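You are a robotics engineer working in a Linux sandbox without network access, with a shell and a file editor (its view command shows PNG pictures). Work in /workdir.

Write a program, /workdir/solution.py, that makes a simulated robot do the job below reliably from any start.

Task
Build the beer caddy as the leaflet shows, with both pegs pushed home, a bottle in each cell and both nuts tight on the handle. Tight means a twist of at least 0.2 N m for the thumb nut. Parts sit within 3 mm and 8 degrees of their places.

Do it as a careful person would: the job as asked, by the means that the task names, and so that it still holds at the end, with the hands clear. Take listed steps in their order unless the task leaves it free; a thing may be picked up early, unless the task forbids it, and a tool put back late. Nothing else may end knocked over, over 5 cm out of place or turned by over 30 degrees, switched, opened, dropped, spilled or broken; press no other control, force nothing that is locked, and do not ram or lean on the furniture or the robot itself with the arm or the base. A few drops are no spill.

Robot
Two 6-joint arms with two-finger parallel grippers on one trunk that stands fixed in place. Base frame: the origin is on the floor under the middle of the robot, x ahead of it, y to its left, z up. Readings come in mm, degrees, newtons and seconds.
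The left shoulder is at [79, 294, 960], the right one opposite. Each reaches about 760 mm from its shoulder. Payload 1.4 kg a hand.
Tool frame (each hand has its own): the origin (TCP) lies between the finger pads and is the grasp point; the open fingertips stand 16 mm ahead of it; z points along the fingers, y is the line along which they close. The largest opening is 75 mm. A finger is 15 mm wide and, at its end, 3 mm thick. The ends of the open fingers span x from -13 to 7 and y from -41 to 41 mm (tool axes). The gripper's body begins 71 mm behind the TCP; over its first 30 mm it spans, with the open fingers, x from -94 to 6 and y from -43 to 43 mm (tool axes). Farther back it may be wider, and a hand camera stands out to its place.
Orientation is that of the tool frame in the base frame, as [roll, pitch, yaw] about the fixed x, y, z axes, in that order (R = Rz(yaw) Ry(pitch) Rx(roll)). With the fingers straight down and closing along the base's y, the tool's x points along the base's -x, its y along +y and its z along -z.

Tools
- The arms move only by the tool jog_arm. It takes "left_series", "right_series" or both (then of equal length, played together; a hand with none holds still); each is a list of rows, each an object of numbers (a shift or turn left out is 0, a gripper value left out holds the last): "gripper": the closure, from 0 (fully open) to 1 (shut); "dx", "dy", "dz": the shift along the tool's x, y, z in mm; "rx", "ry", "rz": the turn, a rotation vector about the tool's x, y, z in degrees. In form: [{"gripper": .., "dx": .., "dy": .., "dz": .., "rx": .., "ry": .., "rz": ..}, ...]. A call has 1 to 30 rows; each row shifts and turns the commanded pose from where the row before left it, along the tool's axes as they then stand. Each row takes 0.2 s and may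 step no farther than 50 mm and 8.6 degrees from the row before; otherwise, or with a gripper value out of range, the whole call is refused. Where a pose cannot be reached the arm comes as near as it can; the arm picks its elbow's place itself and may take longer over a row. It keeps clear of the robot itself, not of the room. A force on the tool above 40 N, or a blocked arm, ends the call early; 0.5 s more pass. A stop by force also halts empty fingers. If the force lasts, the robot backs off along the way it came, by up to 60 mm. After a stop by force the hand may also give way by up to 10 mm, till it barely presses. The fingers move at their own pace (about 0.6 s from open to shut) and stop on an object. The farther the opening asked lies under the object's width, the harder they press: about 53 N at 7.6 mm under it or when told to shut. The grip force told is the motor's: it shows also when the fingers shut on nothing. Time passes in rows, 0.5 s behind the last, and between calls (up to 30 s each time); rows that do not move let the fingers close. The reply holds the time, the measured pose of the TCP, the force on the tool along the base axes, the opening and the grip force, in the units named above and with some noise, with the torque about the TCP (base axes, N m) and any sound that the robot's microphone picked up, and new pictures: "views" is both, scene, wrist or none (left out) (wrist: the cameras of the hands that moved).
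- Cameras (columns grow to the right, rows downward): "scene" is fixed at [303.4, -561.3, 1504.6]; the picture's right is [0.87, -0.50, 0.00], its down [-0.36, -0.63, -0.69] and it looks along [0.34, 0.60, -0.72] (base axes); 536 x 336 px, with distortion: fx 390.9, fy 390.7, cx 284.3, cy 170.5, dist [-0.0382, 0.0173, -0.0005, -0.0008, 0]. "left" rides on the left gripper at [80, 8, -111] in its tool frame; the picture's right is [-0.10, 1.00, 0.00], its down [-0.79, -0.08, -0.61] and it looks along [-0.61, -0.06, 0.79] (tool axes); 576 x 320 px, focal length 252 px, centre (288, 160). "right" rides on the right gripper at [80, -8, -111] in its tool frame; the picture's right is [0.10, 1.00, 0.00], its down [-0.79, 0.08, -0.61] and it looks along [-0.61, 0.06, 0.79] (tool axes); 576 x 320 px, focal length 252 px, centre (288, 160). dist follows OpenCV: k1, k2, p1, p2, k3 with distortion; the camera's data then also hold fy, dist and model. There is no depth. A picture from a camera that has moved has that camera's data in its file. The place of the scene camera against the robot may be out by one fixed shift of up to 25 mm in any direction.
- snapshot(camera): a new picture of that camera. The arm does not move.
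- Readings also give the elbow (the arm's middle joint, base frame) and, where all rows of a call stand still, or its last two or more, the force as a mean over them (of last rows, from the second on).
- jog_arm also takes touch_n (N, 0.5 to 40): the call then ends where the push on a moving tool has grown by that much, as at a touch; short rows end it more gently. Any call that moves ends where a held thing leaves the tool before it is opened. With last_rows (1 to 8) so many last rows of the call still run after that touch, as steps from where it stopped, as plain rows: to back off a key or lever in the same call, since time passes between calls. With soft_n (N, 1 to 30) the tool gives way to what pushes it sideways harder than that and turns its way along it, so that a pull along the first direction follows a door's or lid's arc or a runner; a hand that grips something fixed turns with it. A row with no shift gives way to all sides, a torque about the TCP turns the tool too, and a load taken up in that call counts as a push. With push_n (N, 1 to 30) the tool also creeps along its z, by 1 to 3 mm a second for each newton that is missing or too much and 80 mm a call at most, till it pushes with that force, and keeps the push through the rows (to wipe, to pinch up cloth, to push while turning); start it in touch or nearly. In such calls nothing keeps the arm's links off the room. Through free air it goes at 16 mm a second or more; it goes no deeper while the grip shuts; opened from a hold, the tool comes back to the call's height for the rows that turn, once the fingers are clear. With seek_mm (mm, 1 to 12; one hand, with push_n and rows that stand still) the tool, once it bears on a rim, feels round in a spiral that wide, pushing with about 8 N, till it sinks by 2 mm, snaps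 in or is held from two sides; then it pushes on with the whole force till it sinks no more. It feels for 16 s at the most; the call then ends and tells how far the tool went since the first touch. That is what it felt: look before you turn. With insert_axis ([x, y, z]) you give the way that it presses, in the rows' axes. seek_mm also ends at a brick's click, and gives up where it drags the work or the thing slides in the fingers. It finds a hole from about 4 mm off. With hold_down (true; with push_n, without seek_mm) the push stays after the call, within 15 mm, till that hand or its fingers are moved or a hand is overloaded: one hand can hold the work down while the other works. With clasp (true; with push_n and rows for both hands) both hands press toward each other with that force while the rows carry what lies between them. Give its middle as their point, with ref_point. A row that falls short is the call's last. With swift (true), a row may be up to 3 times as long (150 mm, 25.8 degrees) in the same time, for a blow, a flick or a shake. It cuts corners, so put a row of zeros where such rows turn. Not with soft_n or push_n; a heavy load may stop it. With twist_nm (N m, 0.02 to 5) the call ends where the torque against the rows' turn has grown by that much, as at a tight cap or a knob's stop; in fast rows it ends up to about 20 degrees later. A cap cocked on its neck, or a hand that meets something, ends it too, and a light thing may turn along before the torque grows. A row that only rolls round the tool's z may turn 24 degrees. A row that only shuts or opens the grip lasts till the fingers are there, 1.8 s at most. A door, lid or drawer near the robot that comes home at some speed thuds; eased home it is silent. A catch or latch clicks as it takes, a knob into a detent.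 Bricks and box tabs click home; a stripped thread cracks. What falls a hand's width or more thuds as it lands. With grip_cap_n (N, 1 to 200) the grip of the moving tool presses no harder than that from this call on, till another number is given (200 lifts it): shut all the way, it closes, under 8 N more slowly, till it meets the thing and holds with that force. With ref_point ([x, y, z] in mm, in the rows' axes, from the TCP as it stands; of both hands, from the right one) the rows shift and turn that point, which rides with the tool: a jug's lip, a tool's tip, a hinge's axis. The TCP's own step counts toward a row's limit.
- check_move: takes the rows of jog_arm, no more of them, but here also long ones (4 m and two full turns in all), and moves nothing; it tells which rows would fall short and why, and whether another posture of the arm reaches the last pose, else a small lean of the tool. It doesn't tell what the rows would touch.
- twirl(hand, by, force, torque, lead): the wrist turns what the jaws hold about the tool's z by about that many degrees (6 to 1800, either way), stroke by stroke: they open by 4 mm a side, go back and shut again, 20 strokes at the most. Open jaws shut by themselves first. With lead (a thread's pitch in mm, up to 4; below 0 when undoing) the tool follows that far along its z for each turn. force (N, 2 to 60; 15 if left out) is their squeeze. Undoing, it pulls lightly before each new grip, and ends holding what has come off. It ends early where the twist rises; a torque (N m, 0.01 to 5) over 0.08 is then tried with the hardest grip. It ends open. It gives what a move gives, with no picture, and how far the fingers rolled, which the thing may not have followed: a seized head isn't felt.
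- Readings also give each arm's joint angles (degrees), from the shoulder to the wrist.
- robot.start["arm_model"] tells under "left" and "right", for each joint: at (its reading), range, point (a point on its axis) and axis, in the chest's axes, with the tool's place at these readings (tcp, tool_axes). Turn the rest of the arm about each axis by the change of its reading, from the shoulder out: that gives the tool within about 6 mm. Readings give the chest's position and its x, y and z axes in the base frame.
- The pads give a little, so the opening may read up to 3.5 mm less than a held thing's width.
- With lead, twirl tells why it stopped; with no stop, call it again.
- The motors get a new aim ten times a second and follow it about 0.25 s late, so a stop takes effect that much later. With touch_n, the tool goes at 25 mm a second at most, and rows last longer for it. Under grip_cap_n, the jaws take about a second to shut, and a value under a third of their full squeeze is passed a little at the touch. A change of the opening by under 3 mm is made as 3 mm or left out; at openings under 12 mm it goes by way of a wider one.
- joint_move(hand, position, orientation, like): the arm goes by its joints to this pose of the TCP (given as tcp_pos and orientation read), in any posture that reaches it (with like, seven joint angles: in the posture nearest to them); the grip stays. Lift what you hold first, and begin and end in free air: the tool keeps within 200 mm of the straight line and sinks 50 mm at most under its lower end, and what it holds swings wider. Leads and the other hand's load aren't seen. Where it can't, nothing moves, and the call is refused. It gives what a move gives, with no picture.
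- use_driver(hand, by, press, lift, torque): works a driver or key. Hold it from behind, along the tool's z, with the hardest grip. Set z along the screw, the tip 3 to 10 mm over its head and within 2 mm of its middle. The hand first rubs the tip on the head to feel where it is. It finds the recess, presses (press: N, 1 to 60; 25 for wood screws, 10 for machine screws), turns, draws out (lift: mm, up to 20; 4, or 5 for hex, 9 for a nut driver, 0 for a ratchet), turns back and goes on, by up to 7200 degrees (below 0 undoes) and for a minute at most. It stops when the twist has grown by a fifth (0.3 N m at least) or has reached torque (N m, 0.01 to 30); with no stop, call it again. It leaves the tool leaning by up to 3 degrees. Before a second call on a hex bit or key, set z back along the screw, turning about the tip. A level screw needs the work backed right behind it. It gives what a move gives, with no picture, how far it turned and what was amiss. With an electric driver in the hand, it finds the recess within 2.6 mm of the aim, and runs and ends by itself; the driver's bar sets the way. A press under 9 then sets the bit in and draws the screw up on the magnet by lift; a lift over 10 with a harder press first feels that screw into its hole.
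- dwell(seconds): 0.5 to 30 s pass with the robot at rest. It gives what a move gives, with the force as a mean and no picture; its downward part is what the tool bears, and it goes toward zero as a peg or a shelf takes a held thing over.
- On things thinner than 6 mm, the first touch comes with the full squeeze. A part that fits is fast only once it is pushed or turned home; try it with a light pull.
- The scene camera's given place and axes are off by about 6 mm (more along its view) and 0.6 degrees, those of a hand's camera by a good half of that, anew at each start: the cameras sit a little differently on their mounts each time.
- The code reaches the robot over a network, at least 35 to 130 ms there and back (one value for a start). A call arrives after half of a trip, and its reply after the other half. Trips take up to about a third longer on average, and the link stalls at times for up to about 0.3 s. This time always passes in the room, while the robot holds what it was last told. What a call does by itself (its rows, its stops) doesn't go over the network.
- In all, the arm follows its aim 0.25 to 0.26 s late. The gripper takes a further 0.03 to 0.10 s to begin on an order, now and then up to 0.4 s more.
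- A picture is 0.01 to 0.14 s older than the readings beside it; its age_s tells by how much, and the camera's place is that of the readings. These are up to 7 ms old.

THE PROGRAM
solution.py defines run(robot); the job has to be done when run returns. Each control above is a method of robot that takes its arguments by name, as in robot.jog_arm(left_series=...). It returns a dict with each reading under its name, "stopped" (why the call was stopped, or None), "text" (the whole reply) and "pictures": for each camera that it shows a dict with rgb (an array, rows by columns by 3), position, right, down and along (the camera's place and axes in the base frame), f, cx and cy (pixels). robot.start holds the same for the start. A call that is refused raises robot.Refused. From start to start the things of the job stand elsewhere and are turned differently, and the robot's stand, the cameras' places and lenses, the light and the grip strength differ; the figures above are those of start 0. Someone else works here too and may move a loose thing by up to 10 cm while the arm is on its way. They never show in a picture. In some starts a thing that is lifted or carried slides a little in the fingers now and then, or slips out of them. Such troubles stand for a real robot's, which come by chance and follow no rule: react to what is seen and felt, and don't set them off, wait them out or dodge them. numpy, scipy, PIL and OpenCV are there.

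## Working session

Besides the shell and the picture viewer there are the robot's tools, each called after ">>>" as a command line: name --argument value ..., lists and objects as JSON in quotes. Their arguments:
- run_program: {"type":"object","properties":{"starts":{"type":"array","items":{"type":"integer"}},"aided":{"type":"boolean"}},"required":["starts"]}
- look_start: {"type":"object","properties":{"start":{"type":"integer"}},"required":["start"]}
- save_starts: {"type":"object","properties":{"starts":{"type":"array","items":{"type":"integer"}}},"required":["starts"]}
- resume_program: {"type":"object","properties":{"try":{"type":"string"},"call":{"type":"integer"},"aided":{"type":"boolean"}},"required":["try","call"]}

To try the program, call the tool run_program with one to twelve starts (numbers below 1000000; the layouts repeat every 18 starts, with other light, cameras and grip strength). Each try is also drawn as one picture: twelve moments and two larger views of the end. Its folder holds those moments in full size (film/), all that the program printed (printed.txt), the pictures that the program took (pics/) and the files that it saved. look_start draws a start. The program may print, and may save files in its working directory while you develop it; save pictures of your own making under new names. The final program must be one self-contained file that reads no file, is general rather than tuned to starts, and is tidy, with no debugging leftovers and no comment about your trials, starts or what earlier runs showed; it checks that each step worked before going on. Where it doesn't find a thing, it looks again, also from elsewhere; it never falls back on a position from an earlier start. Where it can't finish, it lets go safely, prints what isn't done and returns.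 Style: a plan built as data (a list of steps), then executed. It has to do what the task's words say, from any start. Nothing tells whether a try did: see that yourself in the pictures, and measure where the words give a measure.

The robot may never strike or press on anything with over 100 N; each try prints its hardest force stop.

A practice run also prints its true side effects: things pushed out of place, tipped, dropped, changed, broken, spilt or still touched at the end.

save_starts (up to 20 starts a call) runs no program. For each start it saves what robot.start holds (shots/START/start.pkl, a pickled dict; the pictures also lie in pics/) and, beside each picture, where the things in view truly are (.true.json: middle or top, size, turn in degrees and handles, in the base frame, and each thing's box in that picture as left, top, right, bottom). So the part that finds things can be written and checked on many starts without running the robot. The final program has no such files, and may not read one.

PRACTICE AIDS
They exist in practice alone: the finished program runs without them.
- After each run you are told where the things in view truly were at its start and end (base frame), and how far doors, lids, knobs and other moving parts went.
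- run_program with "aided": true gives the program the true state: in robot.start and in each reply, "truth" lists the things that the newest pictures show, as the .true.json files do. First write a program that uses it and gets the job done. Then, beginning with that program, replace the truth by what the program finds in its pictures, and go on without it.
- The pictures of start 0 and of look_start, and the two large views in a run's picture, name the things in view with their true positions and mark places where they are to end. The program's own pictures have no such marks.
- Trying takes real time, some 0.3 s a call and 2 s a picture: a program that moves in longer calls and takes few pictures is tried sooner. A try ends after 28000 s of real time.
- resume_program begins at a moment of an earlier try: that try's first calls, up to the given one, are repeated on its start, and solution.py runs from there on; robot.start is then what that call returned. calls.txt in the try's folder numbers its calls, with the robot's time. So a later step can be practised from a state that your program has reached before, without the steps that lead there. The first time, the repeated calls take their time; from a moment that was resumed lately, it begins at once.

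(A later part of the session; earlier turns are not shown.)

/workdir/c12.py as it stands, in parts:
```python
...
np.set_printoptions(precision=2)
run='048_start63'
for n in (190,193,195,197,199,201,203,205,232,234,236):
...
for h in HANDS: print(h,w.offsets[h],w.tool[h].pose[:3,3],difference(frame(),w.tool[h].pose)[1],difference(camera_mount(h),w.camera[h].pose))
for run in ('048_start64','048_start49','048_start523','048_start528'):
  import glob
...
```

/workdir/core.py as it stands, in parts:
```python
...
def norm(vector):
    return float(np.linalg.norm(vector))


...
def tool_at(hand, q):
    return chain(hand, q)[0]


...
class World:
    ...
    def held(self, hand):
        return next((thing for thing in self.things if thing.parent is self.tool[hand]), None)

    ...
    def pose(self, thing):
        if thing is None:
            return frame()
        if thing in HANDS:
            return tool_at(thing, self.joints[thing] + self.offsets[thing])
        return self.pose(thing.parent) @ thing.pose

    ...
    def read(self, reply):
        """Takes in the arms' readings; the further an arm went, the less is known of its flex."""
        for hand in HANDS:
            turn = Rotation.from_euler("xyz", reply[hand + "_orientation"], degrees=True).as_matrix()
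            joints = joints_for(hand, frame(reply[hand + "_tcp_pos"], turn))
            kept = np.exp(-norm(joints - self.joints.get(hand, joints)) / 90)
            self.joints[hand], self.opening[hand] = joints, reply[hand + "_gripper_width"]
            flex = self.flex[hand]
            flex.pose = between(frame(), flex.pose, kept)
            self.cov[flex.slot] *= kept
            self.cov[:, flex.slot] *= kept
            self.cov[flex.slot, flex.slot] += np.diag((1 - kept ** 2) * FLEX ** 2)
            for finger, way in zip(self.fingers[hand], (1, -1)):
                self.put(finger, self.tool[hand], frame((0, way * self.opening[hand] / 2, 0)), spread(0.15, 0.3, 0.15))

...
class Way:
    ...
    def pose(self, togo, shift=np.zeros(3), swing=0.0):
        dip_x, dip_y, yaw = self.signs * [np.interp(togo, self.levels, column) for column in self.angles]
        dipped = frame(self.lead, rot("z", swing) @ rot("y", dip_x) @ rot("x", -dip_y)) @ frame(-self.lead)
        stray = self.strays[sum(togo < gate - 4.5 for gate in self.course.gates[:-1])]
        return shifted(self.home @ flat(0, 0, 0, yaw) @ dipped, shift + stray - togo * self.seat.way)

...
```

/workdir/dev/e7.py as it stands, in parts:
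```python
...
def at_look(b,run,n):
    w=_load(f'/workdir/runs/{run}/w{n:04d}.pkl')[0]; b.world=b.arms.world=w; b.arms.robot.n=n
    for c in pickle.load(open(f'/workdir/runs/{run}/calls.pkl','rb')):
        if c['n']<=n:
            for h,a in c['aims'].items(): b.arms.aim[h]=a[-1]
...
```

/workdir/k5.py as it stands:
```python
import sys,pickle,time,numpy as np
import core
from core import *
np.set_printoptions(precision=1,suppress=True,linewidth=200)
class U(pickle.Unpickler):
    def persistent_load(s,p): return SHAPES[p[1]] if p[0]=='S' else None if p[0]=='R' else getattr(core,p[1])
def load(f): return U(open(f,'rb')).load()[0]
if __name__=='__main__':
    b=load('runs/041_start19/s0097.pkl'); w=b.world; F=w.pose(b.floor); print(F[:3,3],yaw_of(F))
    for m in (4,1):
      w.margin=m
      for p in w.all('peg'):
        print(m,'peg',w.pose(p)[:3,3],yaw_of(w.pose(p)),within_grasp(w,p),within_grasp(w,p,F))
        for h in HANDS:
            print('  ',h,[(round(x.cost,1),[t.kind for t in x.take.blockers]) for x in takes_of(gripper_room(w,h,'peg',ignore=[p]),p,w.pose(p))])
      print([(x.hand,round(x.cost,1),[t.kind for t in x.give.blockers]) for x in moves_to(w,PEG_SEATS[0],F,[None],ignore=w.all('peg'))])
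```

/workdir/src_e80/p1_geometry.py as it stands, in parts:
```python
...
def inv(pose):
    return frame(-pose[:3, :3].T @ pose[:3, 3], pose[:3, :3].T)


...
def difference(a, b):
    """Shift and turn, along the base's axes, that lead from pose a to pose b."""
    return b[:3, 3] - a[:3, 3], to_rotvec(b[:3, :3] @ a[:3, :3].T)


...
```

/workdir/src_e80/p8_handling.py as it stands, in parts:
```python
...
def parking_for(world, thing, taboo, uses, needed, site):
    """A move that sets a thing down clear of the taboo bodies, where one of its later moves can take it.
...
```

```bash
cd /workdir && ls runs/048_start63/pics | grep -E "^19[0-9]"; cat runs/048_start63/pics/19[34]_right.json | tr -d '\n ' | cut -c1-600; echo; cat > c13.py <<'E'
from k5 import *
import glob,re,json
np.set_printoptions(precision=2)
# how much the readings creep between the end of a move and the next call of the other hand
for run in ['048_start63','048_start64','048_start49','048_start53','048_start52']:
  C=pickle.load(open(f'runs/{run}/calls.pkl','rb')); d=[]
  for a,b in zip(C,C[1:]):
    for h in a['aims']:
        if h not in b['aims']: d.append((round(norm(np.subtract(a['reply'][h+'_tcp_pos'],b['reply'][h+'_tcp_pos'])),1),a['n']))
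  print(run,len(d),np.percentile([x[0] for x in d],[50,75,90]),[(float(x),n) for x,n in sorted(d)[-6:]])
C=pickle.load(open('runs/048_start63/calls.pkl','rb'))
c=[c for c in C if c['n']==192][0]
for q in c['aims']['right'][-14:]: print(q,tool_at('right',q)[:3,3])
print(c['after']['right'],c['reply'])
E
python c13.py; sed -n '/^class View/,/^class /p' src/p3_sight.py | head -20
```

```text
190_right.json
190_right.png
196_right.json
196_right.png
199_right.json
199_right.png

048_start63 28 [0.3  0.6  1.56] [(0.9, 374), (1.1, 11), (1.5, 90), (1.7, 376), (2.0, 94), (5.2, 192)]
048_start64 78 [0.4 0.6 0.9] [(1.0, 423), (1.0, 426), (1.1, 1178), (1.3, 133), (1.9, 637), (2.2, 243)]
048_start49 74 [0.5 0.6 0.8] [(0.9, 340), (0.9, 407), (1.1, 211), (1.2, 1204), (3.7, 252), (5.8, 410)]
048_start53 85 [0.3 0.6 0.9] [(1.0, 626), (1.1, 411), (1.1, 429), (1.1, 590), (1.1, 1243), (2.8, 275)]
048_start52 71 [0.4  0.55 1.  ] [(1.1, 19), (1.1, 539), (1.3, 603), (1.3, 1217), (1.9, 129), (3.5, 247)]
[  -0.13   68.41   30.5    82.76   42.8  -102.49] [ 580.18 -208.33  859.82]
[  -0.03   69.16   28.79   84.46   42.24 -103.91] [ 579.16 -205.88  861.83]
[   0.03   69.62   27.73   85.52   41.89 -104.79] [ 578.47 -204.36  863.1 ]
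[   0.05   69.78   27.36   85.89   41.77 -105.1 ] [ 578.22 -203.83  863.53]
[   0.45   66.88   30.56   82.26   42.9  -102.97] [ 583.76 -203.23  872.83]
[  1.5   65.15  36.79  75.59  43.48 -99.59] [ 585.93 -195.42  859.55]
[  2.92  62.79  45.3   66.47  44.27 -94.98] [ 585.92 -184.56  841.56]
[  4.48  60.22  54.57  56.53  45.13 -89.96] [ 581.99 -172.74  822.48]
[  5.9   57.87  63.08  47.4   45.93 -85.34] [ 574.82 -162.15  805.78]
[  6.95  56.16  69.29  40.73  46.5  -81.97] [ 567.48 -154.7   794.22]
[  7.35  55.49  71.71  38.14  46.73 -80.66] [ 564.17 -151.9   789.92]
[  7.74  58.07  71.71  37.33  46.8  -80.16] [ 557.82 -149.35  768.05]
[  8.13  58.56  71.71  36.51  46.87 -79.65] [ 557.93 -145.95  764.35]
[  8.13  58.56  71.71  36.51  46.87 -79.65] [ 557.93 -145.95  764.35]
[  7.76  58.07  69.89  37.36  46.26 -80.2 ] {'stopped': None, 'time': 339.1, 'left_tcp_pos': [269.7, 318.5, 1049.0], 'left_orientation': [179.3, 18.7, 159.2], 'left_ft_force': [-0.4, 0.3, -0.2], 'left_ft_torque': [0.0, -0.04, 0.02], 'left_gripper_width': 29.5, 'left_finger_force': 0.0, 'left_joint angles': [-6.0, -18.0, 0.0, 103.2, 77.7, 82.3, -25.6], 'left_elbow': [-1.2, 294.0, 1210.9], 'right_tcp_pos': [567.6, -146.4, 777.5], 'right_orientation': [-169.0, 44.6, -81.6], 'right_ft_force': [1.6, 0.9, 0.6], 'right_ft_torque': [-0.03, 0.02, 0.02], 'right_gripper_width': 17.0, 'right_finger_force': 58.8, 'right_joint angles': [7.8, 58.1, 0.0, 70.0, 37.2, 46.3, -80.2], 'right_elbow': [302.1, -266.9, 1099.9], "right joints allow a turn about the tool's z of": [200.0, -30.0], 'chest position': [0.1, -0.3, 960.0], 'chest axes': [[1.0, 0.0, 0.0], [0.0, 1.0, 0.0], [0.0, 0.0, 1.0]]}
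class View:
    """A hand camera's picture with its lens data."""

    def __init__(self, picture):
        self.rgb = np.asarray(picture["rgb"])
        self.light = cv2.GaussianBlur((self.rgb.astype(np.float32) / 255) ** 2.2, (0, 0), 0.5)
        self.f = float(picture["f"])
        self.centre = np.array([picture["cx"] - 0.5, picture["cy"] - 0.5])
        self.size = np.array(self.rgb.shape[1::-1])

    def project(self, points):
        return self.centre + self.f * points[..., :2] / np.maximum(points[..., 2:], 1.0)

    def rays(self, pixels):
        plane = (np.asarray(pixels, float) - self.centre) / self.f
        return np.concatenate([plane, np.ones(plane.shape[:-1] + (1,))], axis=-1)

    def holds(self, pixels, border=3):
        return ((pixels >= border) & (pixels <= self.size - 1 - border)).all(-1)
cat: 'runs/048_start63/pics/19[34]_right.json': No such file or directory
```

```bash
cd /workdir && sed -n '1,/^def is_adrift/p' src/p5_finding.py; sed -n '/^def holds/,/^def sites_for/p' src/p8_handling.py | tail -n +7;  sed -n '/^def parking_for/,/^def stroke_round/p' src/p8_handling.py
```

```text
# ---------------------------------------------------------------- finding and following things

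# What is looked for: its colour, how many there are, the turns to try, and its members as
# (kind, x, y, z, yaw). The parts that stand in racks are looked for together with their racks.
Sought = namedtuple("Sought", "material count yaws members")
SOUGHT = [
    Sought(GREEN, 1, range(-9, 10, 3), [
        ("slat rack", 0, 0, 0, 0), ("slat", -52, 0, 4, -90), ("slat", 0, 0, 4, -90),
        ("forked divider", 52, 0, 4, -90), ("board rack", 183, 20, 0, 0),
        ("end board", 183, -12, 4, 90), ("end board", 183, 52, 4, -90)]),
    Sought(PALE, 1, range(0, 180, 9), [("floor", 0, 0, 0, 0)]),
    Sought(BROWN, 1, range(-15, 16, 5), [("divider stand", 0, 0, 0, 0), ("notched divider", 0, 0, 4, 0)]),
    Sought(BRASS, 4, [0], [("bottle", 0, 0, 0, 0)]),
    Sought(BROWN, 1, range(0, 180, 6), [("handle", 0, 0, 0, 0)]),
    Sought(BROWN, 2, range(0, 360, 15), [("peg", 0, 0, 9, 0)]),
    Sought(BRASS, 2, [0], [("nut", 0, 0, 0, 0)]),
]
RACKS = ("slat rack", "board rack", "divider stand")
WORKTOP = np.array([(-112.0, -660.0), (385.0, 225.0)])  # corners, from the slat rack's middle
AHEAD = flat(390, 290, BENCH_Z)  # until that rack is found: puts the worktop squarely before the robot
ON_BENCH = spread(1, z=0.04, tilt=0.03, yaw=0.7)  # how a thing slides on the bench
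SLID = np.array([1.5, 0.02, 1.5, 0.05, 2.0, 0.05])  # how it slides between the fingers, along the tool's axes


def soft(values, width):
    return 0.5 + 0.5 * np.tanh(values / (2 * width))


def colour_maps(view, free):
    """For each material, how well each pixel's colour suits it, judged against the grey bench."""
    logs = np.log(cv2.GaussianBlur(view.rgb.astype(np.float32), (0, 0), 0.8) + 8)
    hues = np.stack([logs[..., 0] - logs[..., 2], logs[..., 1] - logs[..., 0]], axis=2)
    grey = free & (np.abs(hues[..., 0] - 0.07) < 0.2) & (np.abs(hues[..., 1] + 0.03) < 0.1)
    warm, green = np.moveaxis(hues - (np.median(hues[grey], axis=0) if grey.any() else 0), 2, 0)
    red, wood = -green - 0.39 * warm, soft(warm - 0.2, 0.04)
    glare = soft(logs[..., :2].min(2) - 5.42, 0.03) * soft(warm - 0.02, 0.02)
    greens = cv2.morphologyEx(soft(green - 0.09, 0.02), cv2.MORPH_CLOSE, np.ones((7, 7)))
    return {GREEN: greens,
            PALE: np.maximum(glare, wood * soft(0.03 - red, 0.012) * soft(0.75 - warm, 0.05)),
            BROWN: soft(warm - 0.36, 0.06) * soft(red + 0.003, 0.012) * soft(0.36 - red, 0.02),
            BRASS: np.maximum(glare, wood * soft(-0.04 - red, 0.015))}


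def template(sought, random):
    """Points inside the pieces of the sought colour, and a fence of points round them."""
    pieces = [apply(flat(*place), piece.corners) for kind, *place in sought.members
              for piece in SHAPES[kind].solids if piece.material == sought.material]
    inside = np.vstack([random.dirichlet(np.full(len(corners), 1.5 / len(corners)), 48 // len(pieces)) @ corners
                        for corners in pieces])
    corners = np.vstack(pieces)
    swollen = (corners[:, None, :2] + ring(6.0, 8)).reshape(-1, 2)
    hull = swollen[ConvexHull(swollen).vertices]
    hull = np.vstack([hull, hull[:1]])
    run = np.r_[0, np.cumsum(np.linalg.norm(np.diff(hull, axis=0), axis=1))]
    fence = np.c_[tuple(np.interp(np.arange(24) * run[-1] / 24, run, column) for column in hull.T)]
    return np.vstack([inside, lift(fence, 2, corners[:, 2].min()), lift(fence, 2, corners[:, 2].max())])


def colour_guesses(world, view, camera, sought, colour, hits):
    """Poses on the bench at which the sought thing's colour fills its outline, with scores, best first."""
    points = template(sought, world.random)
    inside = points[:-48]
    middle = inside[np.linalg.norm(inside - inside.mean(0), axis=1).argmin()]
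    known = (hits.owner >= 0) & (hits.material == sought.material)
    rows, columns = np.nonzero((colour > 0.6) & ~known)
    rays = view.rays(np.c_[columns, rows]) @ camera[:3, :3].T
    rays = rays[rays[:, 2] < -0.1]
    places = camera[:2, 3] + rays[:, :2] * (BENCH_Z + middle[2] - camera[2, 3]) / rays[:, 2:]
    low, high = ((170, -480), (870, 520)) if world.bench is None else world.bench[:2, 3] + WORKTOP + [(0, 0), (15, 0)]
    places = np.unique(np.round(places[((places > low) & (places < high)).all(1)] / 3) * 3, axis=0)
    places = world.random.permutation(places)[:30000 // max(len(sought.yaws), 10)]
    to_camera = inv(camera).astype(np.float32)

    def score(places, yaw):
        local = (points - [*middle[:2], 0]) @ (to_camera[:3, :3] @ rot("z", yaw)).T
        seen = (apply(to_camera, lift(places, 2, BENCH_Z))[:, None] + local).astype(np.float32)
        pixels = view.project(seen)
        column, row = np.moveaxis(np.clip(np.rint(pixels), 0, view.size - 1).astype(int), 2, 0)
        hidden = ~view.holds(pixels, 0) | known[row, column]
        hidden |= (hits.owner[row, column] >= 0) & (hits.depth[row, column] < seen[..., 2])
        values = colour[row, column]
        filled = np.where(hidden, 0.3, values)[:, :-48].mean(1)
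        fence = np.where(hidden, 0.2, values)[:, -48:].reshape(len(places), 2, 24).min(1).mean(1)
        return filled - 1.5 * fence

    if not len(places):
        return
    scores = np.array([score(places, yaw) for yaw in sought.yaws])
    while scores.max() > 0.4:
        turn, best = np.unravel_index(scores.argmax(), scores.shape)
        near = places[best] + world.random.normal(size=(150, 2)) * 3
        yaws = [sought.yaws[turn] + step for step in ((-6, -3, 0, 3, 6) if len(sought.yaws) > 1 else (0,))]
        fine = np.array([score(near, yaw) for yaw in yaws])
        step, nearest = np.unravel_index(fine.argmax(), fine.shape)
        yield flat(*near[nearest], BENCH_Z, yaws[step]) @ frame((-middle[0], -middle[1], 0)), fine.max()
        alike = np.abs(wrap(np.array(sought.yaws) - sought.yaws[turn], 180)) < 40
        scores[np.ix_(alike, np.linalg.norm(places - places[best], axis=1) < 30)] = 0


def doubt_between(world, thing, base, point):
    """By how much (mm) a point that goes with a thing may be off against another thing."""
    return np.sqrt(np.trace(world.doubt(thing, base, point)[:3, :3]))


def is_adrift(world, hand):

def short_of(seat, mm):
    """The part's pose, in the floor's frame, while it has still so far to go."""
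    return shifted(seat.pose, -mm * seat.way)


def left_to_go(seat, pose):
    return (seat.pose - pose)[:3, 3] @ seat.way


def is_started(seat, pose):
    """Whether a part at this pose in the floor's frame has entered its seat, if only part of the way."""
    togo = left_to_go(seat, pose)
    return togo < seat.entry - 4 and norm((short_of(seat, togo) - pose)[:3, 3]) < (9 if seat.kind == "peg" else 5)


def is_lodged(seat, pose):
    """Whether this is a peg that is so far in its hole that it stays there by itself."""
    return seat.kind == "peg" and is_started(seat, pose) and left_to_go(seat, pose) < 30


def occupant(world, seat):
    """The part that has been put on a seat, if any."""
    return next((thing for thing in world.all(seat.kind) if thing.seat and np.allclose(thing.seat.pose, seat.pose)), None)


def lodger(world, seat):
    """The peg that is lodged in a seat, if any."""
    thing = occupant(world, seat)
    return thing if thing and is_lodged(seat, thing.pose) else None


def best_half(room, poses, tools_for, margin=None, bend=0.0):
    """The cheapest of some like poses of a part; tools_for gives the tool's poses for one of them.

    An arm that is nearly stretched follows badly, so fine work asks for at least this bend of the elbow."""
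    def spare(pose):
        angles = [room.world.joints_to(room.hand, tool) for tool in tools_for(pose)]
        return min(min(joint_room(joints), (joints[2] - bend) / 3) for joints in angles)

    def twist(pose):
        joints = room.world.joints_to(room.hand, tools_for(pose)[0])
        return (abs(joints[5]) + abs(joints[4] - 90)) / 300 + max(bend + 20 - joints[2], 0) / 15

    best = Half(np.inf, [], None, None)
    for pose in sorted((pose for pose in poses if spare(pose) >= (margin or room.world.margin) - 1.5), key=twist):
        if twist(pose) + 0.45 < best.cost:
            cost, blockers = room.judge(tools_for(pose), margin)
            best = min(best, Half(cost + twist(pose), blockers, pose, tools_for(pose)), key=lambda half: half.cost)
    return best


def alike(kind, pose):
    return [pose @ flat(0, 0, 0, turn) for turn in HANDLING[kind].turns]


def on_bench(room, kind, pose, grip):
    """The best way to take a part from this pose with this grip, or to set it down there."""
    rise = HANDLING[kind].rise
    return best_half(room, alike(kind, pose), lambda at: [backed(at @ grip), at @ grip, raised(at @ grip, rise)])


def on_caddy(room, floor, seat, grip, margin=None):
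    """The best way to lead a part to its seat with this grip."""
    def tools_for(pose):
        tools = [floor @ shifted(pose, -mm * seat.way) @ grip
                 for mm in np.interp([0, 0.65, 1], [0, 1], [seat.entry + seat.runup, seat.release])]
        return tools + [backed(tools[-1], 25)]

    return best_half(room, alike(seat.kind, seat.pose), tools_for, margin, 38.0)


def gripper_room(world, hand, kind, **room):
    handling = HANDLING[kind]
    return Room(world, hand, handling.width + handling.play, loaded=False, others=(), **room)


def stock(world, kind):
    """The parts of a kind that are not yet on the caddy."""
    return [thing for thing in world.all(kind) if thing.seat is None]


def moves_to(world, seat, floor_pose, things, **room):
    """The ways to take one of these things to a seat, cheapest first; for None, only the way in counts."""
    moves = []
    if peg := lodger(world, seat):  # it has only the rest of its way to go
        seat = seat._replace(runup=max(left_to_go(seat, peg.pose), 10) - seat.entry)
    for hand in seat.hands:
        space = gripper_room(world, hand, seat.kind, **room)
        for cost, grip in HANDLING[seat.kind].grips:
            give = on_caddy(space, floor_pose, seat, grip)
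            for thing in things if give.cost < np.inf else ():
                space.overlook(thing)
                take = Half(0, [], None, []) if thing is None else on_bench(space, seat.kind, world.pose(thing), grip)
                space.overlook(None)
                blockers = [blocker for blocker in give.blockers if blocker is not thing]
                total = cost + take.cost + give.cost - 3 * (len(give.blockers) - len(blockers))
                moves.append(Move(total, hand, thing, grip, take, give._replace(blockers=blockers)))
    return sorted((move for move in moves if move.cost < np.inf), key=lambda move: move.cost)


def rehearse(world, floor, site, seats):
    """Seat by seat, the moves that there would be if the caddy stood at a site with nothing loose about."""
    caddy = members(world, floor)
    built = [(thing.shape, site @ inv(world.pose(floor)) @ world.pose(thing)) for thing in caddy if thing.kind != "peg"]
    gone = caddy + [thing for thing in world.things if is_loose(thing)]
    for seat in seats:
        racked = [thing for thing in stock(world, seat.kind) if thing not in gone]
        moves = moves_to(world, seat, site, racked or [None], ignore=gone, extra=built)
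        yield moves
        gone = gone + [move.thing for move in moves[:1]]
        if seat.kind != "peg":
            built = built + [(SHAPES[seat.kind], site @ seat.pose)]


def arm_space(world, hand, kind, tools):
    """The bodies of an arm that handles a kind of part at these poses of the tool."""
    opening = HANDLING[kind].width + HANDLING[kind].play
    return [body for tool in tools for body in world.arm_bodies(hand, world.joints_to(hand, tool), opening)]


def usual_site(world, for_pegs):
    """About where the caddy has to stand, as x, y and yaw, and how widely these vary.

    While the pegs go in, each arm has to get at one end; after that the caddy stands close before the robot."""
    nearest, rack = max(world.bench[0, 3] + WORKTOP[0, 0] + 85, 350), world.bench[1, 3]
    return np.array([[520, rack - 255, 88], [35, 40, 8]] if for_pegs else [[nearest + 15, rack - 240, 122], [40, 50, 20]])


def site_at(world, x, y, yaw):
    """A site for the caddy, kept off the worktop's edge and off the racks."""
    return flat(max(x, usual_site(world, False)[0, 0] - 15), min(y, world.bench[1, 3] - 212), BENCH_Z, yaw)


def sites_for(world, floor, seats, for_pegs):
def parking_for(world, thing, taboo, uses, needed, site):
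    """A move that sets a thing down clear of the taboo bodies, where one of its later moves can take it.

    uses are those moves; needed tells that the thing is moved for their sake alone, if only to where their
    hand can fetch it; the caddy will stand at site. Of a thing in a hand, only the second half counts."""
    kind, pose, random = thing.kind, world.pose(thing), world.random
    rooms = {hand: gripper_room(world, hand, kind, ignore=[thing]) for hand in HANDS}
    afterwards = {hand: room_beside(world, hand, thing, site) for hand in HANDS} if not needed else rooms
    takes = [Move(0, hand, thing, inv(thing.pose), None, None) for hand in HANDS if world.held(hand) is thing]
    takes = takes or [move for hand in HANDS for move in takes_of(rooms[hand], thing, pose)]
    takes.sort(key=lambda move: move.cost)
    strangers = [hand for hand in HANDS if any(use.hand == hand for use in uses) and all(move.hand != hand for move in takes)]
    things, taboo = Solids(rooms["left"].bodies[:-1]), Solids(list(taboo) + [(TRUNK, frame())])
    points, (low, high) = skin(thing.shape, 11.0), WORKTOP + [(25, 0), (0, 0)]
    best, tried = Move(np.inf, *[None] * 5), 0
    for turn in range(4000 * bool(takes)):
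        spot = world.bench @ flat(*random.uniform(low, high), -points[:, 2].min(), random.uniform(0, 360))
        placed = apply(spot, points)
        if (apply(inv(world.bench), placed)[:, 0].min() < low[0] or things.gaps(placed).min() < 32 - turn / 250
                or taboo.gaps(placed).min() < 18):
            continue
        gives = [move._replace(cost=move.cost + give.cost + norm(spot[:3, 3] - pose[:3, 3]) / 1000, give=give)
                 for move in takes[:8] if move.cost + 0.9 < best.cost
                 for give in [on_bench(rooms[move.hand], kind, spot, move.grip)] if not give.blockers]
        move = min(gives, key=lambda move: move.cost, default=best)
        if move.cost + 0.45 < best.cost:
            later = [use.cost - uses[0].cost + on_bench(afterwards[use.hand], kind, spot, use.grip).cost for use in uses[:6]]
            later += [3.5 + relay.cost for hand in strangers for relay in takes_of(afterwards[hand], thing, spot)]
            best = min(best, move._replace(cost=move.cost + min(later + [np.inf if needed else 5.0])),
                       key=lambda move: move.cost)
        tried += 1
        if tried > 80 and best.cost < np.inf or tried > 600:
            break
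    return best if best.cost < np.inf else None


def stroke_round(world, nut):
```

```bash
cd /workdir && sed -n '/^class Shape/,/^def board_shape/p' src/p2_shapes.py | head -110; sed -n '/^def handle_shape/,/^$/p' src/p2_shapes.py;  sed -n '/^class Room/,/^class Outlook/p' src/p6_planning.py
```

```text
class Shape:
    """A thing as convex solids, with the straight edges and round outlines a camera may see."""

    def __init__(self, spacing=5.0):
        self.spacing = spacing
        self.solids, self.lines, self.rounds = [], [], []

    def outline(self, points):
        self.lines += list(zip(points, np.roll(points, -1, axis=0)))

    def prism(self, outline, axis, low, high, material, edges=True):
        bottom, top = lift(outline, axis, low), lift(outline, axis, high)
        self.solids.append(solid(np.vstack([bottom, top]), material))
        if edges:
            self.outline(bottom)
            self.outline(top)
            self.lines += list(zip(bottom, top))
        return self

    def box(self, x, y, z, material, edges=True):
        return self.prism(rectangle(*x, *y), 2, *z, material, edges)

    def hole(self, outline, axis, level):
        """The dark mouth of a hole or slot in a face."""
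        self.prism(outline, axis, level - 0.03, level + 0.03, HOLE, edges=False)
        self.outline(lift(outline, axis, level))
        return self

    def turned(self, profile, axis, material, rims=()):
        """A round piece from (level, radius) pairs; rims are the indices of its sharp circles."""
        for (z0, r0), (z1, r1) in zip(profile, profile[1:]):
            ends = [lift(ring(r0), axis, z0), lift(ring(r1), axis, z1)]
            self.solids.append(solid(np.vstack(ends), material))
            self.rounds.append((axis, z0, r0, z1, r1))
        for level, radius in (profile[i] for i in rims):
            self.outline(lift(ring(radius * 1.005, 20), axis, level))
        return self

    def inside(self, points):
        hit = np.zeros(points.shape[:-1], bool)
        for piece in self.solids:
            hit |= (points @ piece.normals.T <= piece.offsets).all(-1)
        return hit

    def finish(self):
        """Spreads points along the edges, leaving out seams between the solids."""
        self.corners = np.vstack([piece.corners for piece in self.solids])
        points, tangents, labels = [np.zeros((0, 3))], [np.zeros((0, 3))], [np.zeros(0, int)]
        for label, (a, b) in enumerate(self.lines):
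            count = max(1, round(norm(b - a) / self.spacing))
            points.append(a + np.outer((np.arange(count) + 0.5) / count, b - a))
            tangents.append(np.tile(unit(b - a), (count, 1)))
            labels.append(np.full(count, label))
        points, tangents, labels = np.vstack(points), np.vstack(tangents), np.concatenate(labels)
        across = unit(np.cross(tangents, [0.31, 0.53, 0.79]))
        around = ring(0.4, 16) @ np.stack([across, np.cross(tangents, across)], axis=1)
        filled = self.inside(points[:, None] + around).sum(1)
        mouths = np.zeros(len(points), bool)
        for piece in self.solids:
            if piece.material == HOLE:
                mouths |= (points @ piece.normals.T <= piece.offsets + 0.1).all(1)
        keep = mouths | ((filled != 8) & (filled < 15))
        self.points, self.tangents, self.labels = points[keep], tangents[keep], labels[keep]
        return self

    def edge_points(self, eye):
        """Edge points, their directions and their edges' numbers, as seen from a point."""
        points, tangents, labels = [self.points], [self.tangents], [self.labels]
        for number, (axis, z0, r0, z1, r1) in enumerate(self.rounds):
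            seen, slope = np.delete(eye, axis), (r1 - r0) / (z1 - z0)
            cosine = (r0 + slope * (eye[axis] - z0)) / max(norm(seen), 1e-6)
            if abs(cosine) >= 1:
                continue
            count = max(1, round((z1 - z0) / self.spacing))
            for way in (0, 1):
                angle = np.arctan2(seen[1], seen[0]) + (2 * way - 1) * np.arccos(cosine)
                out = np.array([[np.cos(angle), np.sin(angle)]])
                a, b = lift(r0 * out, axis, z0)[0], lift(r1 * out, axis, z1)[0]
                points.append(a + np.outer((np.arange(count) + 0.5) / count, b - a))
                tangents.append(np.tile(unit(b - a), (count, 1)))
                labels.append(np.full(count, len(self.lines) + 2 * number + way))
        return np.vstack(points), np.vstack(tangents), np.concatenate(labels)


def span(size, middle=0.0):
    return middle - size / 2, middle + size / 2


def floor_shape():
    shape = Shape().box(span(184), span(160), (0, 24), PALE)
    for end in (-1, 1):
        shape.hole(rectangle(*span(12.8, 66 * end), *span(80.8)), 2, 24)
        shape.hole(ring(4.25, 12, (0, 14)), 0, 92 * end)
    return shape.hole(rectangle(*span(6.8), *span(120.4)), 2, 24)


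def board_shape():
def handle_shape():
    shape = Shape().box(span(168), span(26), (0, 16), BROWN)
    return shape.hole(ring(3.7, 12, (-66, 0)), 2, 16).hole(ring(3.7, 12, (66, 0)), 2, 16)

class Room:
    """The space that one arm has among all that it must not touch.

    loaded: with what the hand carries; others: the joint angles to reckon with for the other arm."""

    def __init__(self, world, hand, opening=None, ignore=(), extra=(), loaded=True, others=None):
        self.world, self.hand, held = world, hand, world.held(hand)
        self.load = [(held.shape, held.pose)] if held and loaded else []
        self.gripper = gripper_bodies(hand, world.opening[hand] if opening is None else opening)
        self.parts = skins(self.gripper + self.load)
        self.things = [thing for thing in world.things if thing is not held and thing not in ignore]
        self.bodies = [(thing.shape, world.pose(thing)) for thing in self.things] + list(extra)
        arm = [body for joints in ([world.joints[other(hand)]] if others is None else others)
               for body in world.arm_bodies(other(hand), joints, world.opening[other(hand)])]
        self.other_arm = slice(len(self.bodies), len(self.bodies) + len(arm))
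        self.bodies += arm
        if world.bench is not None:
            self.bodies += [(BORDER, world.bench), (BENCH, world.bench)]
        unseen = [(UNSEEN, world.bench)] * (sum(bottle.found_from is None for bottle in world.all("bottle")) < 4)
        if world.bench is None:
            unseen = [(UNSEEN, raised(AHEAD, 75))]
        self.solids, self.trunk = Solids(self.bodies + unseen), Solids([(TRUNK, frame())])
        self.overlooked = None

    def overlook(self, thing):
        """Until further notice, this thing is the one to be touched."""
        self.overlooked = self.things.index(thing) if thing in self.things else None

    def gaps(self, joints):
        tool = self.world.tool_for(self.hand, joints)
        _, places, axes = chain(self.hand, joints + self.world.offsets[self.hand])
        wrist = apply(link_frame(places[3], places[4], axes[1]), skin(SHAPES["wrist"], 16.0))
        links = np.vstack([np.linspace(places[2], places[3], 7), places[4], (places[3] + places[4]) / 2])
        most = 40.0 + ARMS_APART * (self.other_arm.stop > self.other_arm.start)
        gaps = [self.solids.gaps(apply(tool, points), most) for points in self.parts]
        gaps = np.min(gaps + [self.solids.gaps(links, most + 42) - 42, self.solids.gaps(wrist, most + 6) - 6], axis=0)
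        gaps[self.other_arm] -= ARMS_APART
        if self.overlooked is not None:
            gaps[self.overlooked] = gaps.max()
        as_read = apply(tool_at(self.hand, joints), np.vstack(self.parts[:4]))  # the robot guards its body by the readings
        return np.append(gaps, min(self.trunk.gaps(as_read)[0] + 2, self.trunk.gaps(links, 85.0)[0] - 45))

    def clearance(self, joints):
        return float(self.gaps(joints).min())

    def judge(self, tools, margin=None):
        """The cost of having the tool at these poses, and the loose things that are in its way."""
        margin = margin or self.world.margin
        joints = [self.world.joints_to(self.hand, tool) for tool in tools]
        spare = min(map(joint_room, joints))
        if spare < margin - 1.5:
            return np.inf, []
        gaps = np.min([self.gaps(angles) for angles in joints], axis=0)
        loose = [n for n, thing in enumerate(self.things) if is_loose(thing) and gaps[n] < margin + 3]
        free = np.delete(gaps, loose).min()
        cost = 4 / (min(spare, 20) + 1) + 6 / min(free, 20) + 3 * len(loose) if free >= margin else np.inf
        return cost, [self.things[n] for n in loose]

    def way_out(self, joints, enough=24.0, slack=1.5):
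        """Joint angles along the line that best leads the hand out of a tight place.

        It bends where a joint's range ends; it may come nearer to a thing by the slack (mm) only."""
        tool, now = self.world.tool_for(self.hand, joints), self.gaps(joints)
        best, back = (min(now.min(), enough), []), -tool[:3, 2]
        limits = np.minimum(JOINT_LOW + [1, 1, 23, 1, 1, 1], joints), np.maximum(JOINT_HIGH - 1, joints)
        for direction in unit(np.vstack([back, UP, back + UP, back + UP + lift(ring(1.5, 8), 2, 0)])):
            way = []
            while len(way) < 20 and best[0] < enough - len(way) / 5:
                straight = self.world.joints_to(self.hand, shifted(tool, 10 * (len(way) + 1) * direction))
                way = way + [np.clip(straight, *limits)]
                gaps = self.gaps(way[-1])
                if norm(way[-1] - straight) > 20 or (gaps < np.minimum(now, 7) - slack).any():
                    break
                best = max(best, (min(gaps.min(), enough) - len(way) / 5, way), key=lambda entry: entry[0])
        return self.way_out(joints, enough, 5.0) if best[0] < 8 and slack < 5 else best[1]

    def way(self, start, goal):
        """Joint angles that lead from start to goal by straight stretches, as clear of everything as can be."""
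        if joint_room(goal) < -1.5:
            raise NoWay(f"the {self.hand} arm does not reach so far")
        out, back = [start] + self.way_out(start, 18), [goal] + self.way_out(goal, 18)
        way = self.search(start, goal, 22.0, 0)
        for margin in (22.0, 10.0):
            middle = None if way else self.search(out[-1], back[-1], margin, 400)
            way = out[:-1] + middle + back[-2::-1] if middle else way
        if not way:
            raise NoWay(f"the {self.hand} arm has no free way")
        return way

    def search(self, start, goal, margin, turns):
        ends = [(end, self.gaps(end) - 1.5) for end in (start, goal)]

        def tilt(joints):
            return tilt_of(self.world.tool_for(self.hand, joints) @ self.load[0][1]) if self.load else 0

        def reach(a, b):
            """How far along the stretch from a to b the arm is free."""
            length, share = max(norm((b - a) * LEVERS), 1e-6), 0.0
            while share < 1:
                joints = a + share * (b - a)
                need = np.min([gaps + margin / 150 * norm((joints - end) * LEVERS) for end, gaps in ends], axis=0)
                spare = (self.gaps(joints) - np.minimum(need, margin)).min()
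                if spare < 0 or tilt(joints) > most_tilt:
                    return max(share - 20 / length, 0.0)
                share += (spare + 6) / length
            return 1.0

        most_tilt = max(tilt(start), tilt(goal)) + 25
        if reach(start, goal) == 1:
            return [start, goal]
        trees, random = ([[start]], [[goal]]), self.world.random
        for turn in range(turns):
            aim = self.detour(start, goal, turn)
            branches = []
            for tree in trees[::1 if turn % 2 else -1]:
                branch = min(tree, key=lambda way: norm((way[-1] - aim) * LEVERS))
                share = reach(branch[-1], aim)
                aim = branch[-1] + share * (aim - branch[-1])
                branches.append(branch + [aim])
                if share > 0:
                    tree.append(branches[-1])
            if share == 1:
                first, second = branches[::1 if turn % 2 else -1]
                return shortened(first + second[-2::-1], reach, random)
        return None

    def detour(self, start, goal, turn):
        """Joint angles to try a way through: mostly higher than the straight stretch, wider each turn."""
        random = self.world.random
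        tool = between(tool_at(self.hand, start), tool_at(self.hand, goal), np.clip(random.uniform(-0.3, 1.3), 0, 1))
        size = random.uniform(0.2, 1) * min(1 + turn / 60, 3)
        shift = size * (random.normal(size=3) * 45 + 70 * UP)
        tool = frame(tool[:3, 3] + shift, from_rotvec(size * random.normal(size=3) * [5, 5, 12]) @ tool[:3, :3])
        return np.clip(joints_for(self.hand, tool), JOINT_LOW + [3, 3, 26, 3, 8, 3], JOINT_HIGH - [3, 3, 3, 3, 8, 3])


def shortened(way, reach, random):
    for _ in range(4):
        corners = [way[0]]
        for here, after in zip(way[1:], way[2:]):
            corners += [here] * bool(reach(corners[-1], after) < 1)
        way = corners + way[-1:]
        if len(way) <= 3:
            break
        i = random.integers(len(way) - 3)
        middle = (way[i + 1] + way[i + 2]) / 2
        if reach(way[i], middle) == 1 and reach(middle, way[i + 3]) == 1:
            way[i + 1:i + 3] = [middle]
    return way


class Outlook:
```

```bash
cd /workdir && grep -n "FINGER_TIP\b" src/p2_shapes.py | head -3; sed -n '/^def finger_shape/,/^$/p;/^def pointing/,/^$/p;/^def backed/,/^$/p;/^def raised/,/^$/p;/^def lift/,/^$/p' src/p1_geometry.py src/p2_shapes.py src/p6_planning.py; sed -n '/^SHAPES/,$p' src/p2_shapes.py; sed -n '/^def takes_of/,/^$/p;/^def within_grasp/,/^$/p;/^def room_beside/,/^$/p' src/p8_handling.py; grep -n "^BENCH\b\|^BORDER\|^JOINT_" src/*.py; cat > c14.py <<'E'
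from k5 import *
import glob
b=load('runs/048_start63/s0397.pkl'); w=b.world; p=w.held('right'); print(p.pose,p.grip,w.margin,w.pose(p)[:3,3],b.site[:3,3])
for bodies,strict in [(b.reserved,False),((),False)]:
    t=time.time(); m=parking_for(w,p,bodies,b.uses['peg'],strict,b.site); print(m and m.cost,time.time()-t)
for f in sorted(glob.glob('runs/048_start63/s03*.pkl')):
    b=load(f); w=b.world; p=w.held('right'); print(f,p.pose[:3,3],difference(p.pose,inv(p.grip))[1],w.pose(b.floor)[:3,3],w.margin)
E
OMP_NUM_THREADS=1 python c14.py
```

```text
154:FINGER_TIP = np.array([(5.5, .1, 15.7), (5.5, 2.9, 15.7), (-5.4, .1, 15.7), (-5.4, 2, 15.7), (-17.3, .1, 2.6)])
160:    tip = FINGER_TIP * mirror
def raised(pose, mm):
    return shifted(pose, mm * UP)

def backed(tool, mm=50.0):
    return tool @ frame((0, 0, -mm))

def pointing(yaw=0.0, pitch=0.0, roll=0.0):
    """Tool axes with the fingers down, then swung forward by pitch and turned by yaw."""
    return rot("z", yaw) @ rot("y", -pitch) @ rot("x", roll) @ np.diag([-1.0, 1.0, -1.0])

def lift(outline, axis, level):
    """Points in space for an outline that is drawn across the given axis."""
    return np.insert(np.asarray(outline, float), axis, level, axis=1)

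def finger_shape(way):
    """A finger, with its pad in the plane y = 0; way tells on which side of it the finger lies."""
    shape, mirror = Shape(4), np.array([1, way, 1])
    tip = FINGER_TIP * mirror
    knee = np.array([(6.1, 7.4, -11.7), (6.1, 1.6, -11.7), (-29.1, .6, -11.7), (-29.1, 5, -11.7)]) * mirror
    root = np.array([(7.4, 22.7, -52), (7.4, 4, -52), (-46.4, 1.8, -31), (-71, 4, -52), (-71, 20, -52)]) * mirror
    shape.solids += [solid(np.vstack([tip, knee]), ROBOT), solid(np.vstack([knee, root]), ROBOT)]
    shape.lines += [(tip[1], knee[0]), (knee[0], root[0]), (tip[0], tip[1]), (tip[0], tip[2]),
                    (tip[2], tip[4]), (tip[4], knee[2]), (knee[2], root[2])]
    return shape.box((-92, 7.5), sorted((4 * way, 24 * way)), (-70, -52), ROBOT, edges=False)

SHAPES = {name: shape.finish() for name, shape in {
    "floor": floor_shape(),
    "end board": board_shape(),
    "peg": Shape(3).box((-30, -8), span(18), span(18), BROWN).turned(
        [(-8, 3.9), (26, 3.9), (30, 2.4)], 0, BROWN, [2]),
    "slat": Shape().box(span(129), span(8), (0, 72), GREEN),
    "notched divider": divider_shape((0, 40), (40, 72)),
    "forked divider": divider_shape((32, 64), (0, 32)),
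    "bottle": bottle_shape(),
    "handle": handle_shape(),
    "nut": Shape(3).turned([(0, 7.8), (4, 7.8)], 2, BRASS, [0]).turned(
        [(4, 12.5), (14, 12.5)], 2, BRASS, [0, 1]).hole(ring(3.4), 2, 14),
    "board rack": Shape().box(span(104), span(100), (0, 23.6), PALE),
    "slat rack": Shape().box(span(124), span(146), (0, 13.8), PALE),
    "divider stand": Shape().box(span(133.5), span(27.5), (0, 13.8), PALE),
    "turning space": Shape().prism(ring(135, 16), 2, 0, 100, PALE, edges=False),
    "finger +": finger_shape(1), "finger -": finger_shape(-1),
    "left hand": hand_shape(1), "right hand": hand_shape(-1),
    "left camera": camera_shape(1), "right camera": camera_shape(-1),
    "link": Shape().box(span(310), span(70), span(70), ROBOT, edges=False),
    "wrist": Shape().prism(ring(31, 12, (37, 0)), 2, -30, 90, ROBOT, edges=False).prism(
        [(-67, -20), (-37, -30), (37, 30), (37, 90), (3, 90), (-67, 20)], 1, -32, 32, ROBOT, edges=False),
}.items()}


def gripper_bodies(hand, opening):
    return [(SHAPES["finger +"], frame((0, opening / 2, 0))), (SHAPES["finger -"], frame((0, -opening / 2, 0))),
            (SHAPES[hand + " hand"], frame()), (SHAPES[hand + " camera"], frame())]
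def takes_of(room, thing, pose):
    """The first halves of all moves by which a hand can take a thing from a pose on the bench."""
    handling = HANDLING[thing.kind]
    return [Move(cost + take.cost, room.hand, thing, grip, take, None) for cost, grip in handling.grips + handling.spares
            for take in [on_bench(room, thing.kind, pose, grip)] if take.cost < np.inf]

def room_beside(world, hand, thing, site):
    """The room for taking a thing once the finished caddy stands at a site."""
    caddy = [(SHAPES[seat.kind], site @ seat.pose) for seat in BULK] + [(SHAPES["floor"], site)]
    return gripper_room(world, hand, thing.kind, ignore=[thing, *members(world, world.all("floor")[0])], extra=caddy)

def within_grasp(world, thing, site=None):
    """Whether a hand can take a thing, as things stand or with the finished caddy at a site."""
    return any(takes_of(gripper_room(world, hand, thing.kind, ignore=[thing]) if site is None
                        else room_beside(world, hand, thing, site), thing, world.pose(thing)) for hand in HANDS)

src/p1_geometry.py:126:JOINT_LOW = np.array([-148.0, -88.0, 2.0, -88.0, 2.0, -118.0])
src/p1_geometry.py:127:JOINT_HIGH = np.array([173.0, 118.0, 161.0, 88.0, 178.0, 118.0])
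src/p6_planning.py:11:BENCH = Shape().box((-112, 600), (-1500, 225), (-60, -9), GREY).finish()
src/p6_planning.py:12:BORDER = (Shape().box((-600, 600), (225, 300), (-700, 900), GREY).box((520, 600), (-1500, 225), (0, 900), GREY)
[[ -0.7   0.   -0.7 -16.8]
 [  0.    1.    0.    0.2]
 [  0.7   0.   -0.7  28.2]
 [  0.    0.    0.    1. ]] [[ -0.7   0.    0.7 -30. ]
 [  0.    1.    0.    0. ]
 [ -0.7   0.   -0.7   9.3]
 [  0.    0.    0.    1. ]] 1.0 [ 576.3 -247.2  947.2] [440.5  30.8 740. ]
None 0.4591841697692871
None 0.6984057426452637
runs/048_start63/s0308.pkl [-12.2   0.3  22. ] [ 0.4  1.2 -0.1] [565.8  80.8 739.8] 4.0
runs/048_start63/s0312.pkl [-13.1   0.2  17.8] [ 0.2  1.8 -0.1] [566.2  81.4 739.8] 3.7
runs/048_start63/s0315.pkl [-14.8  -0.5  22.3] [-0.6  2.7 -0.6] [566.3  82.2 739.9] 2.7
runs/048_start63/s0373.pkl [-17.   -0.   28.9] [-0.1 -0.   0.2] [566.   82.  739.9] 1.7000000000000002
runs/048_start63/s0377.pkl [-17.1   0.   28.9] [-0.2  0.2  0.3] [566.3  82.  740.1] 1.0
runs/048_start63/s0379.pkl [-17.2   0.   28.9] [-0.3  0.4  0.5] [566.2  82.  740.1] 1.0
runs/048_start63/s0383.pkl [-17.2   0.1  28.8] [-0.3  0.4  0.7] [566.   81.9 740.2] 1.0
runs/048_start63/s0385.pkl [-17.2   0.1  28.9] [-0.3  0.4  0.4] [566.1  82.  740.3] 1.0
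runs/048_start63/s0389.pkl [-17.2   0.1  28.8] [-0.3  0.4  0.7] [565.9  81.9 740.4] 1.0
runs/048_start63/s0391.pkl [-17.2   0.1  28.8] [-0.3  0.3  0.4] [566.1  82.  740.4] 1.0
runs/048_start63/s0397.pkl [-16.8   0.2  28.2] [-0.1  0.4  0.7] [566.3  82.  740.3] 1.0
```

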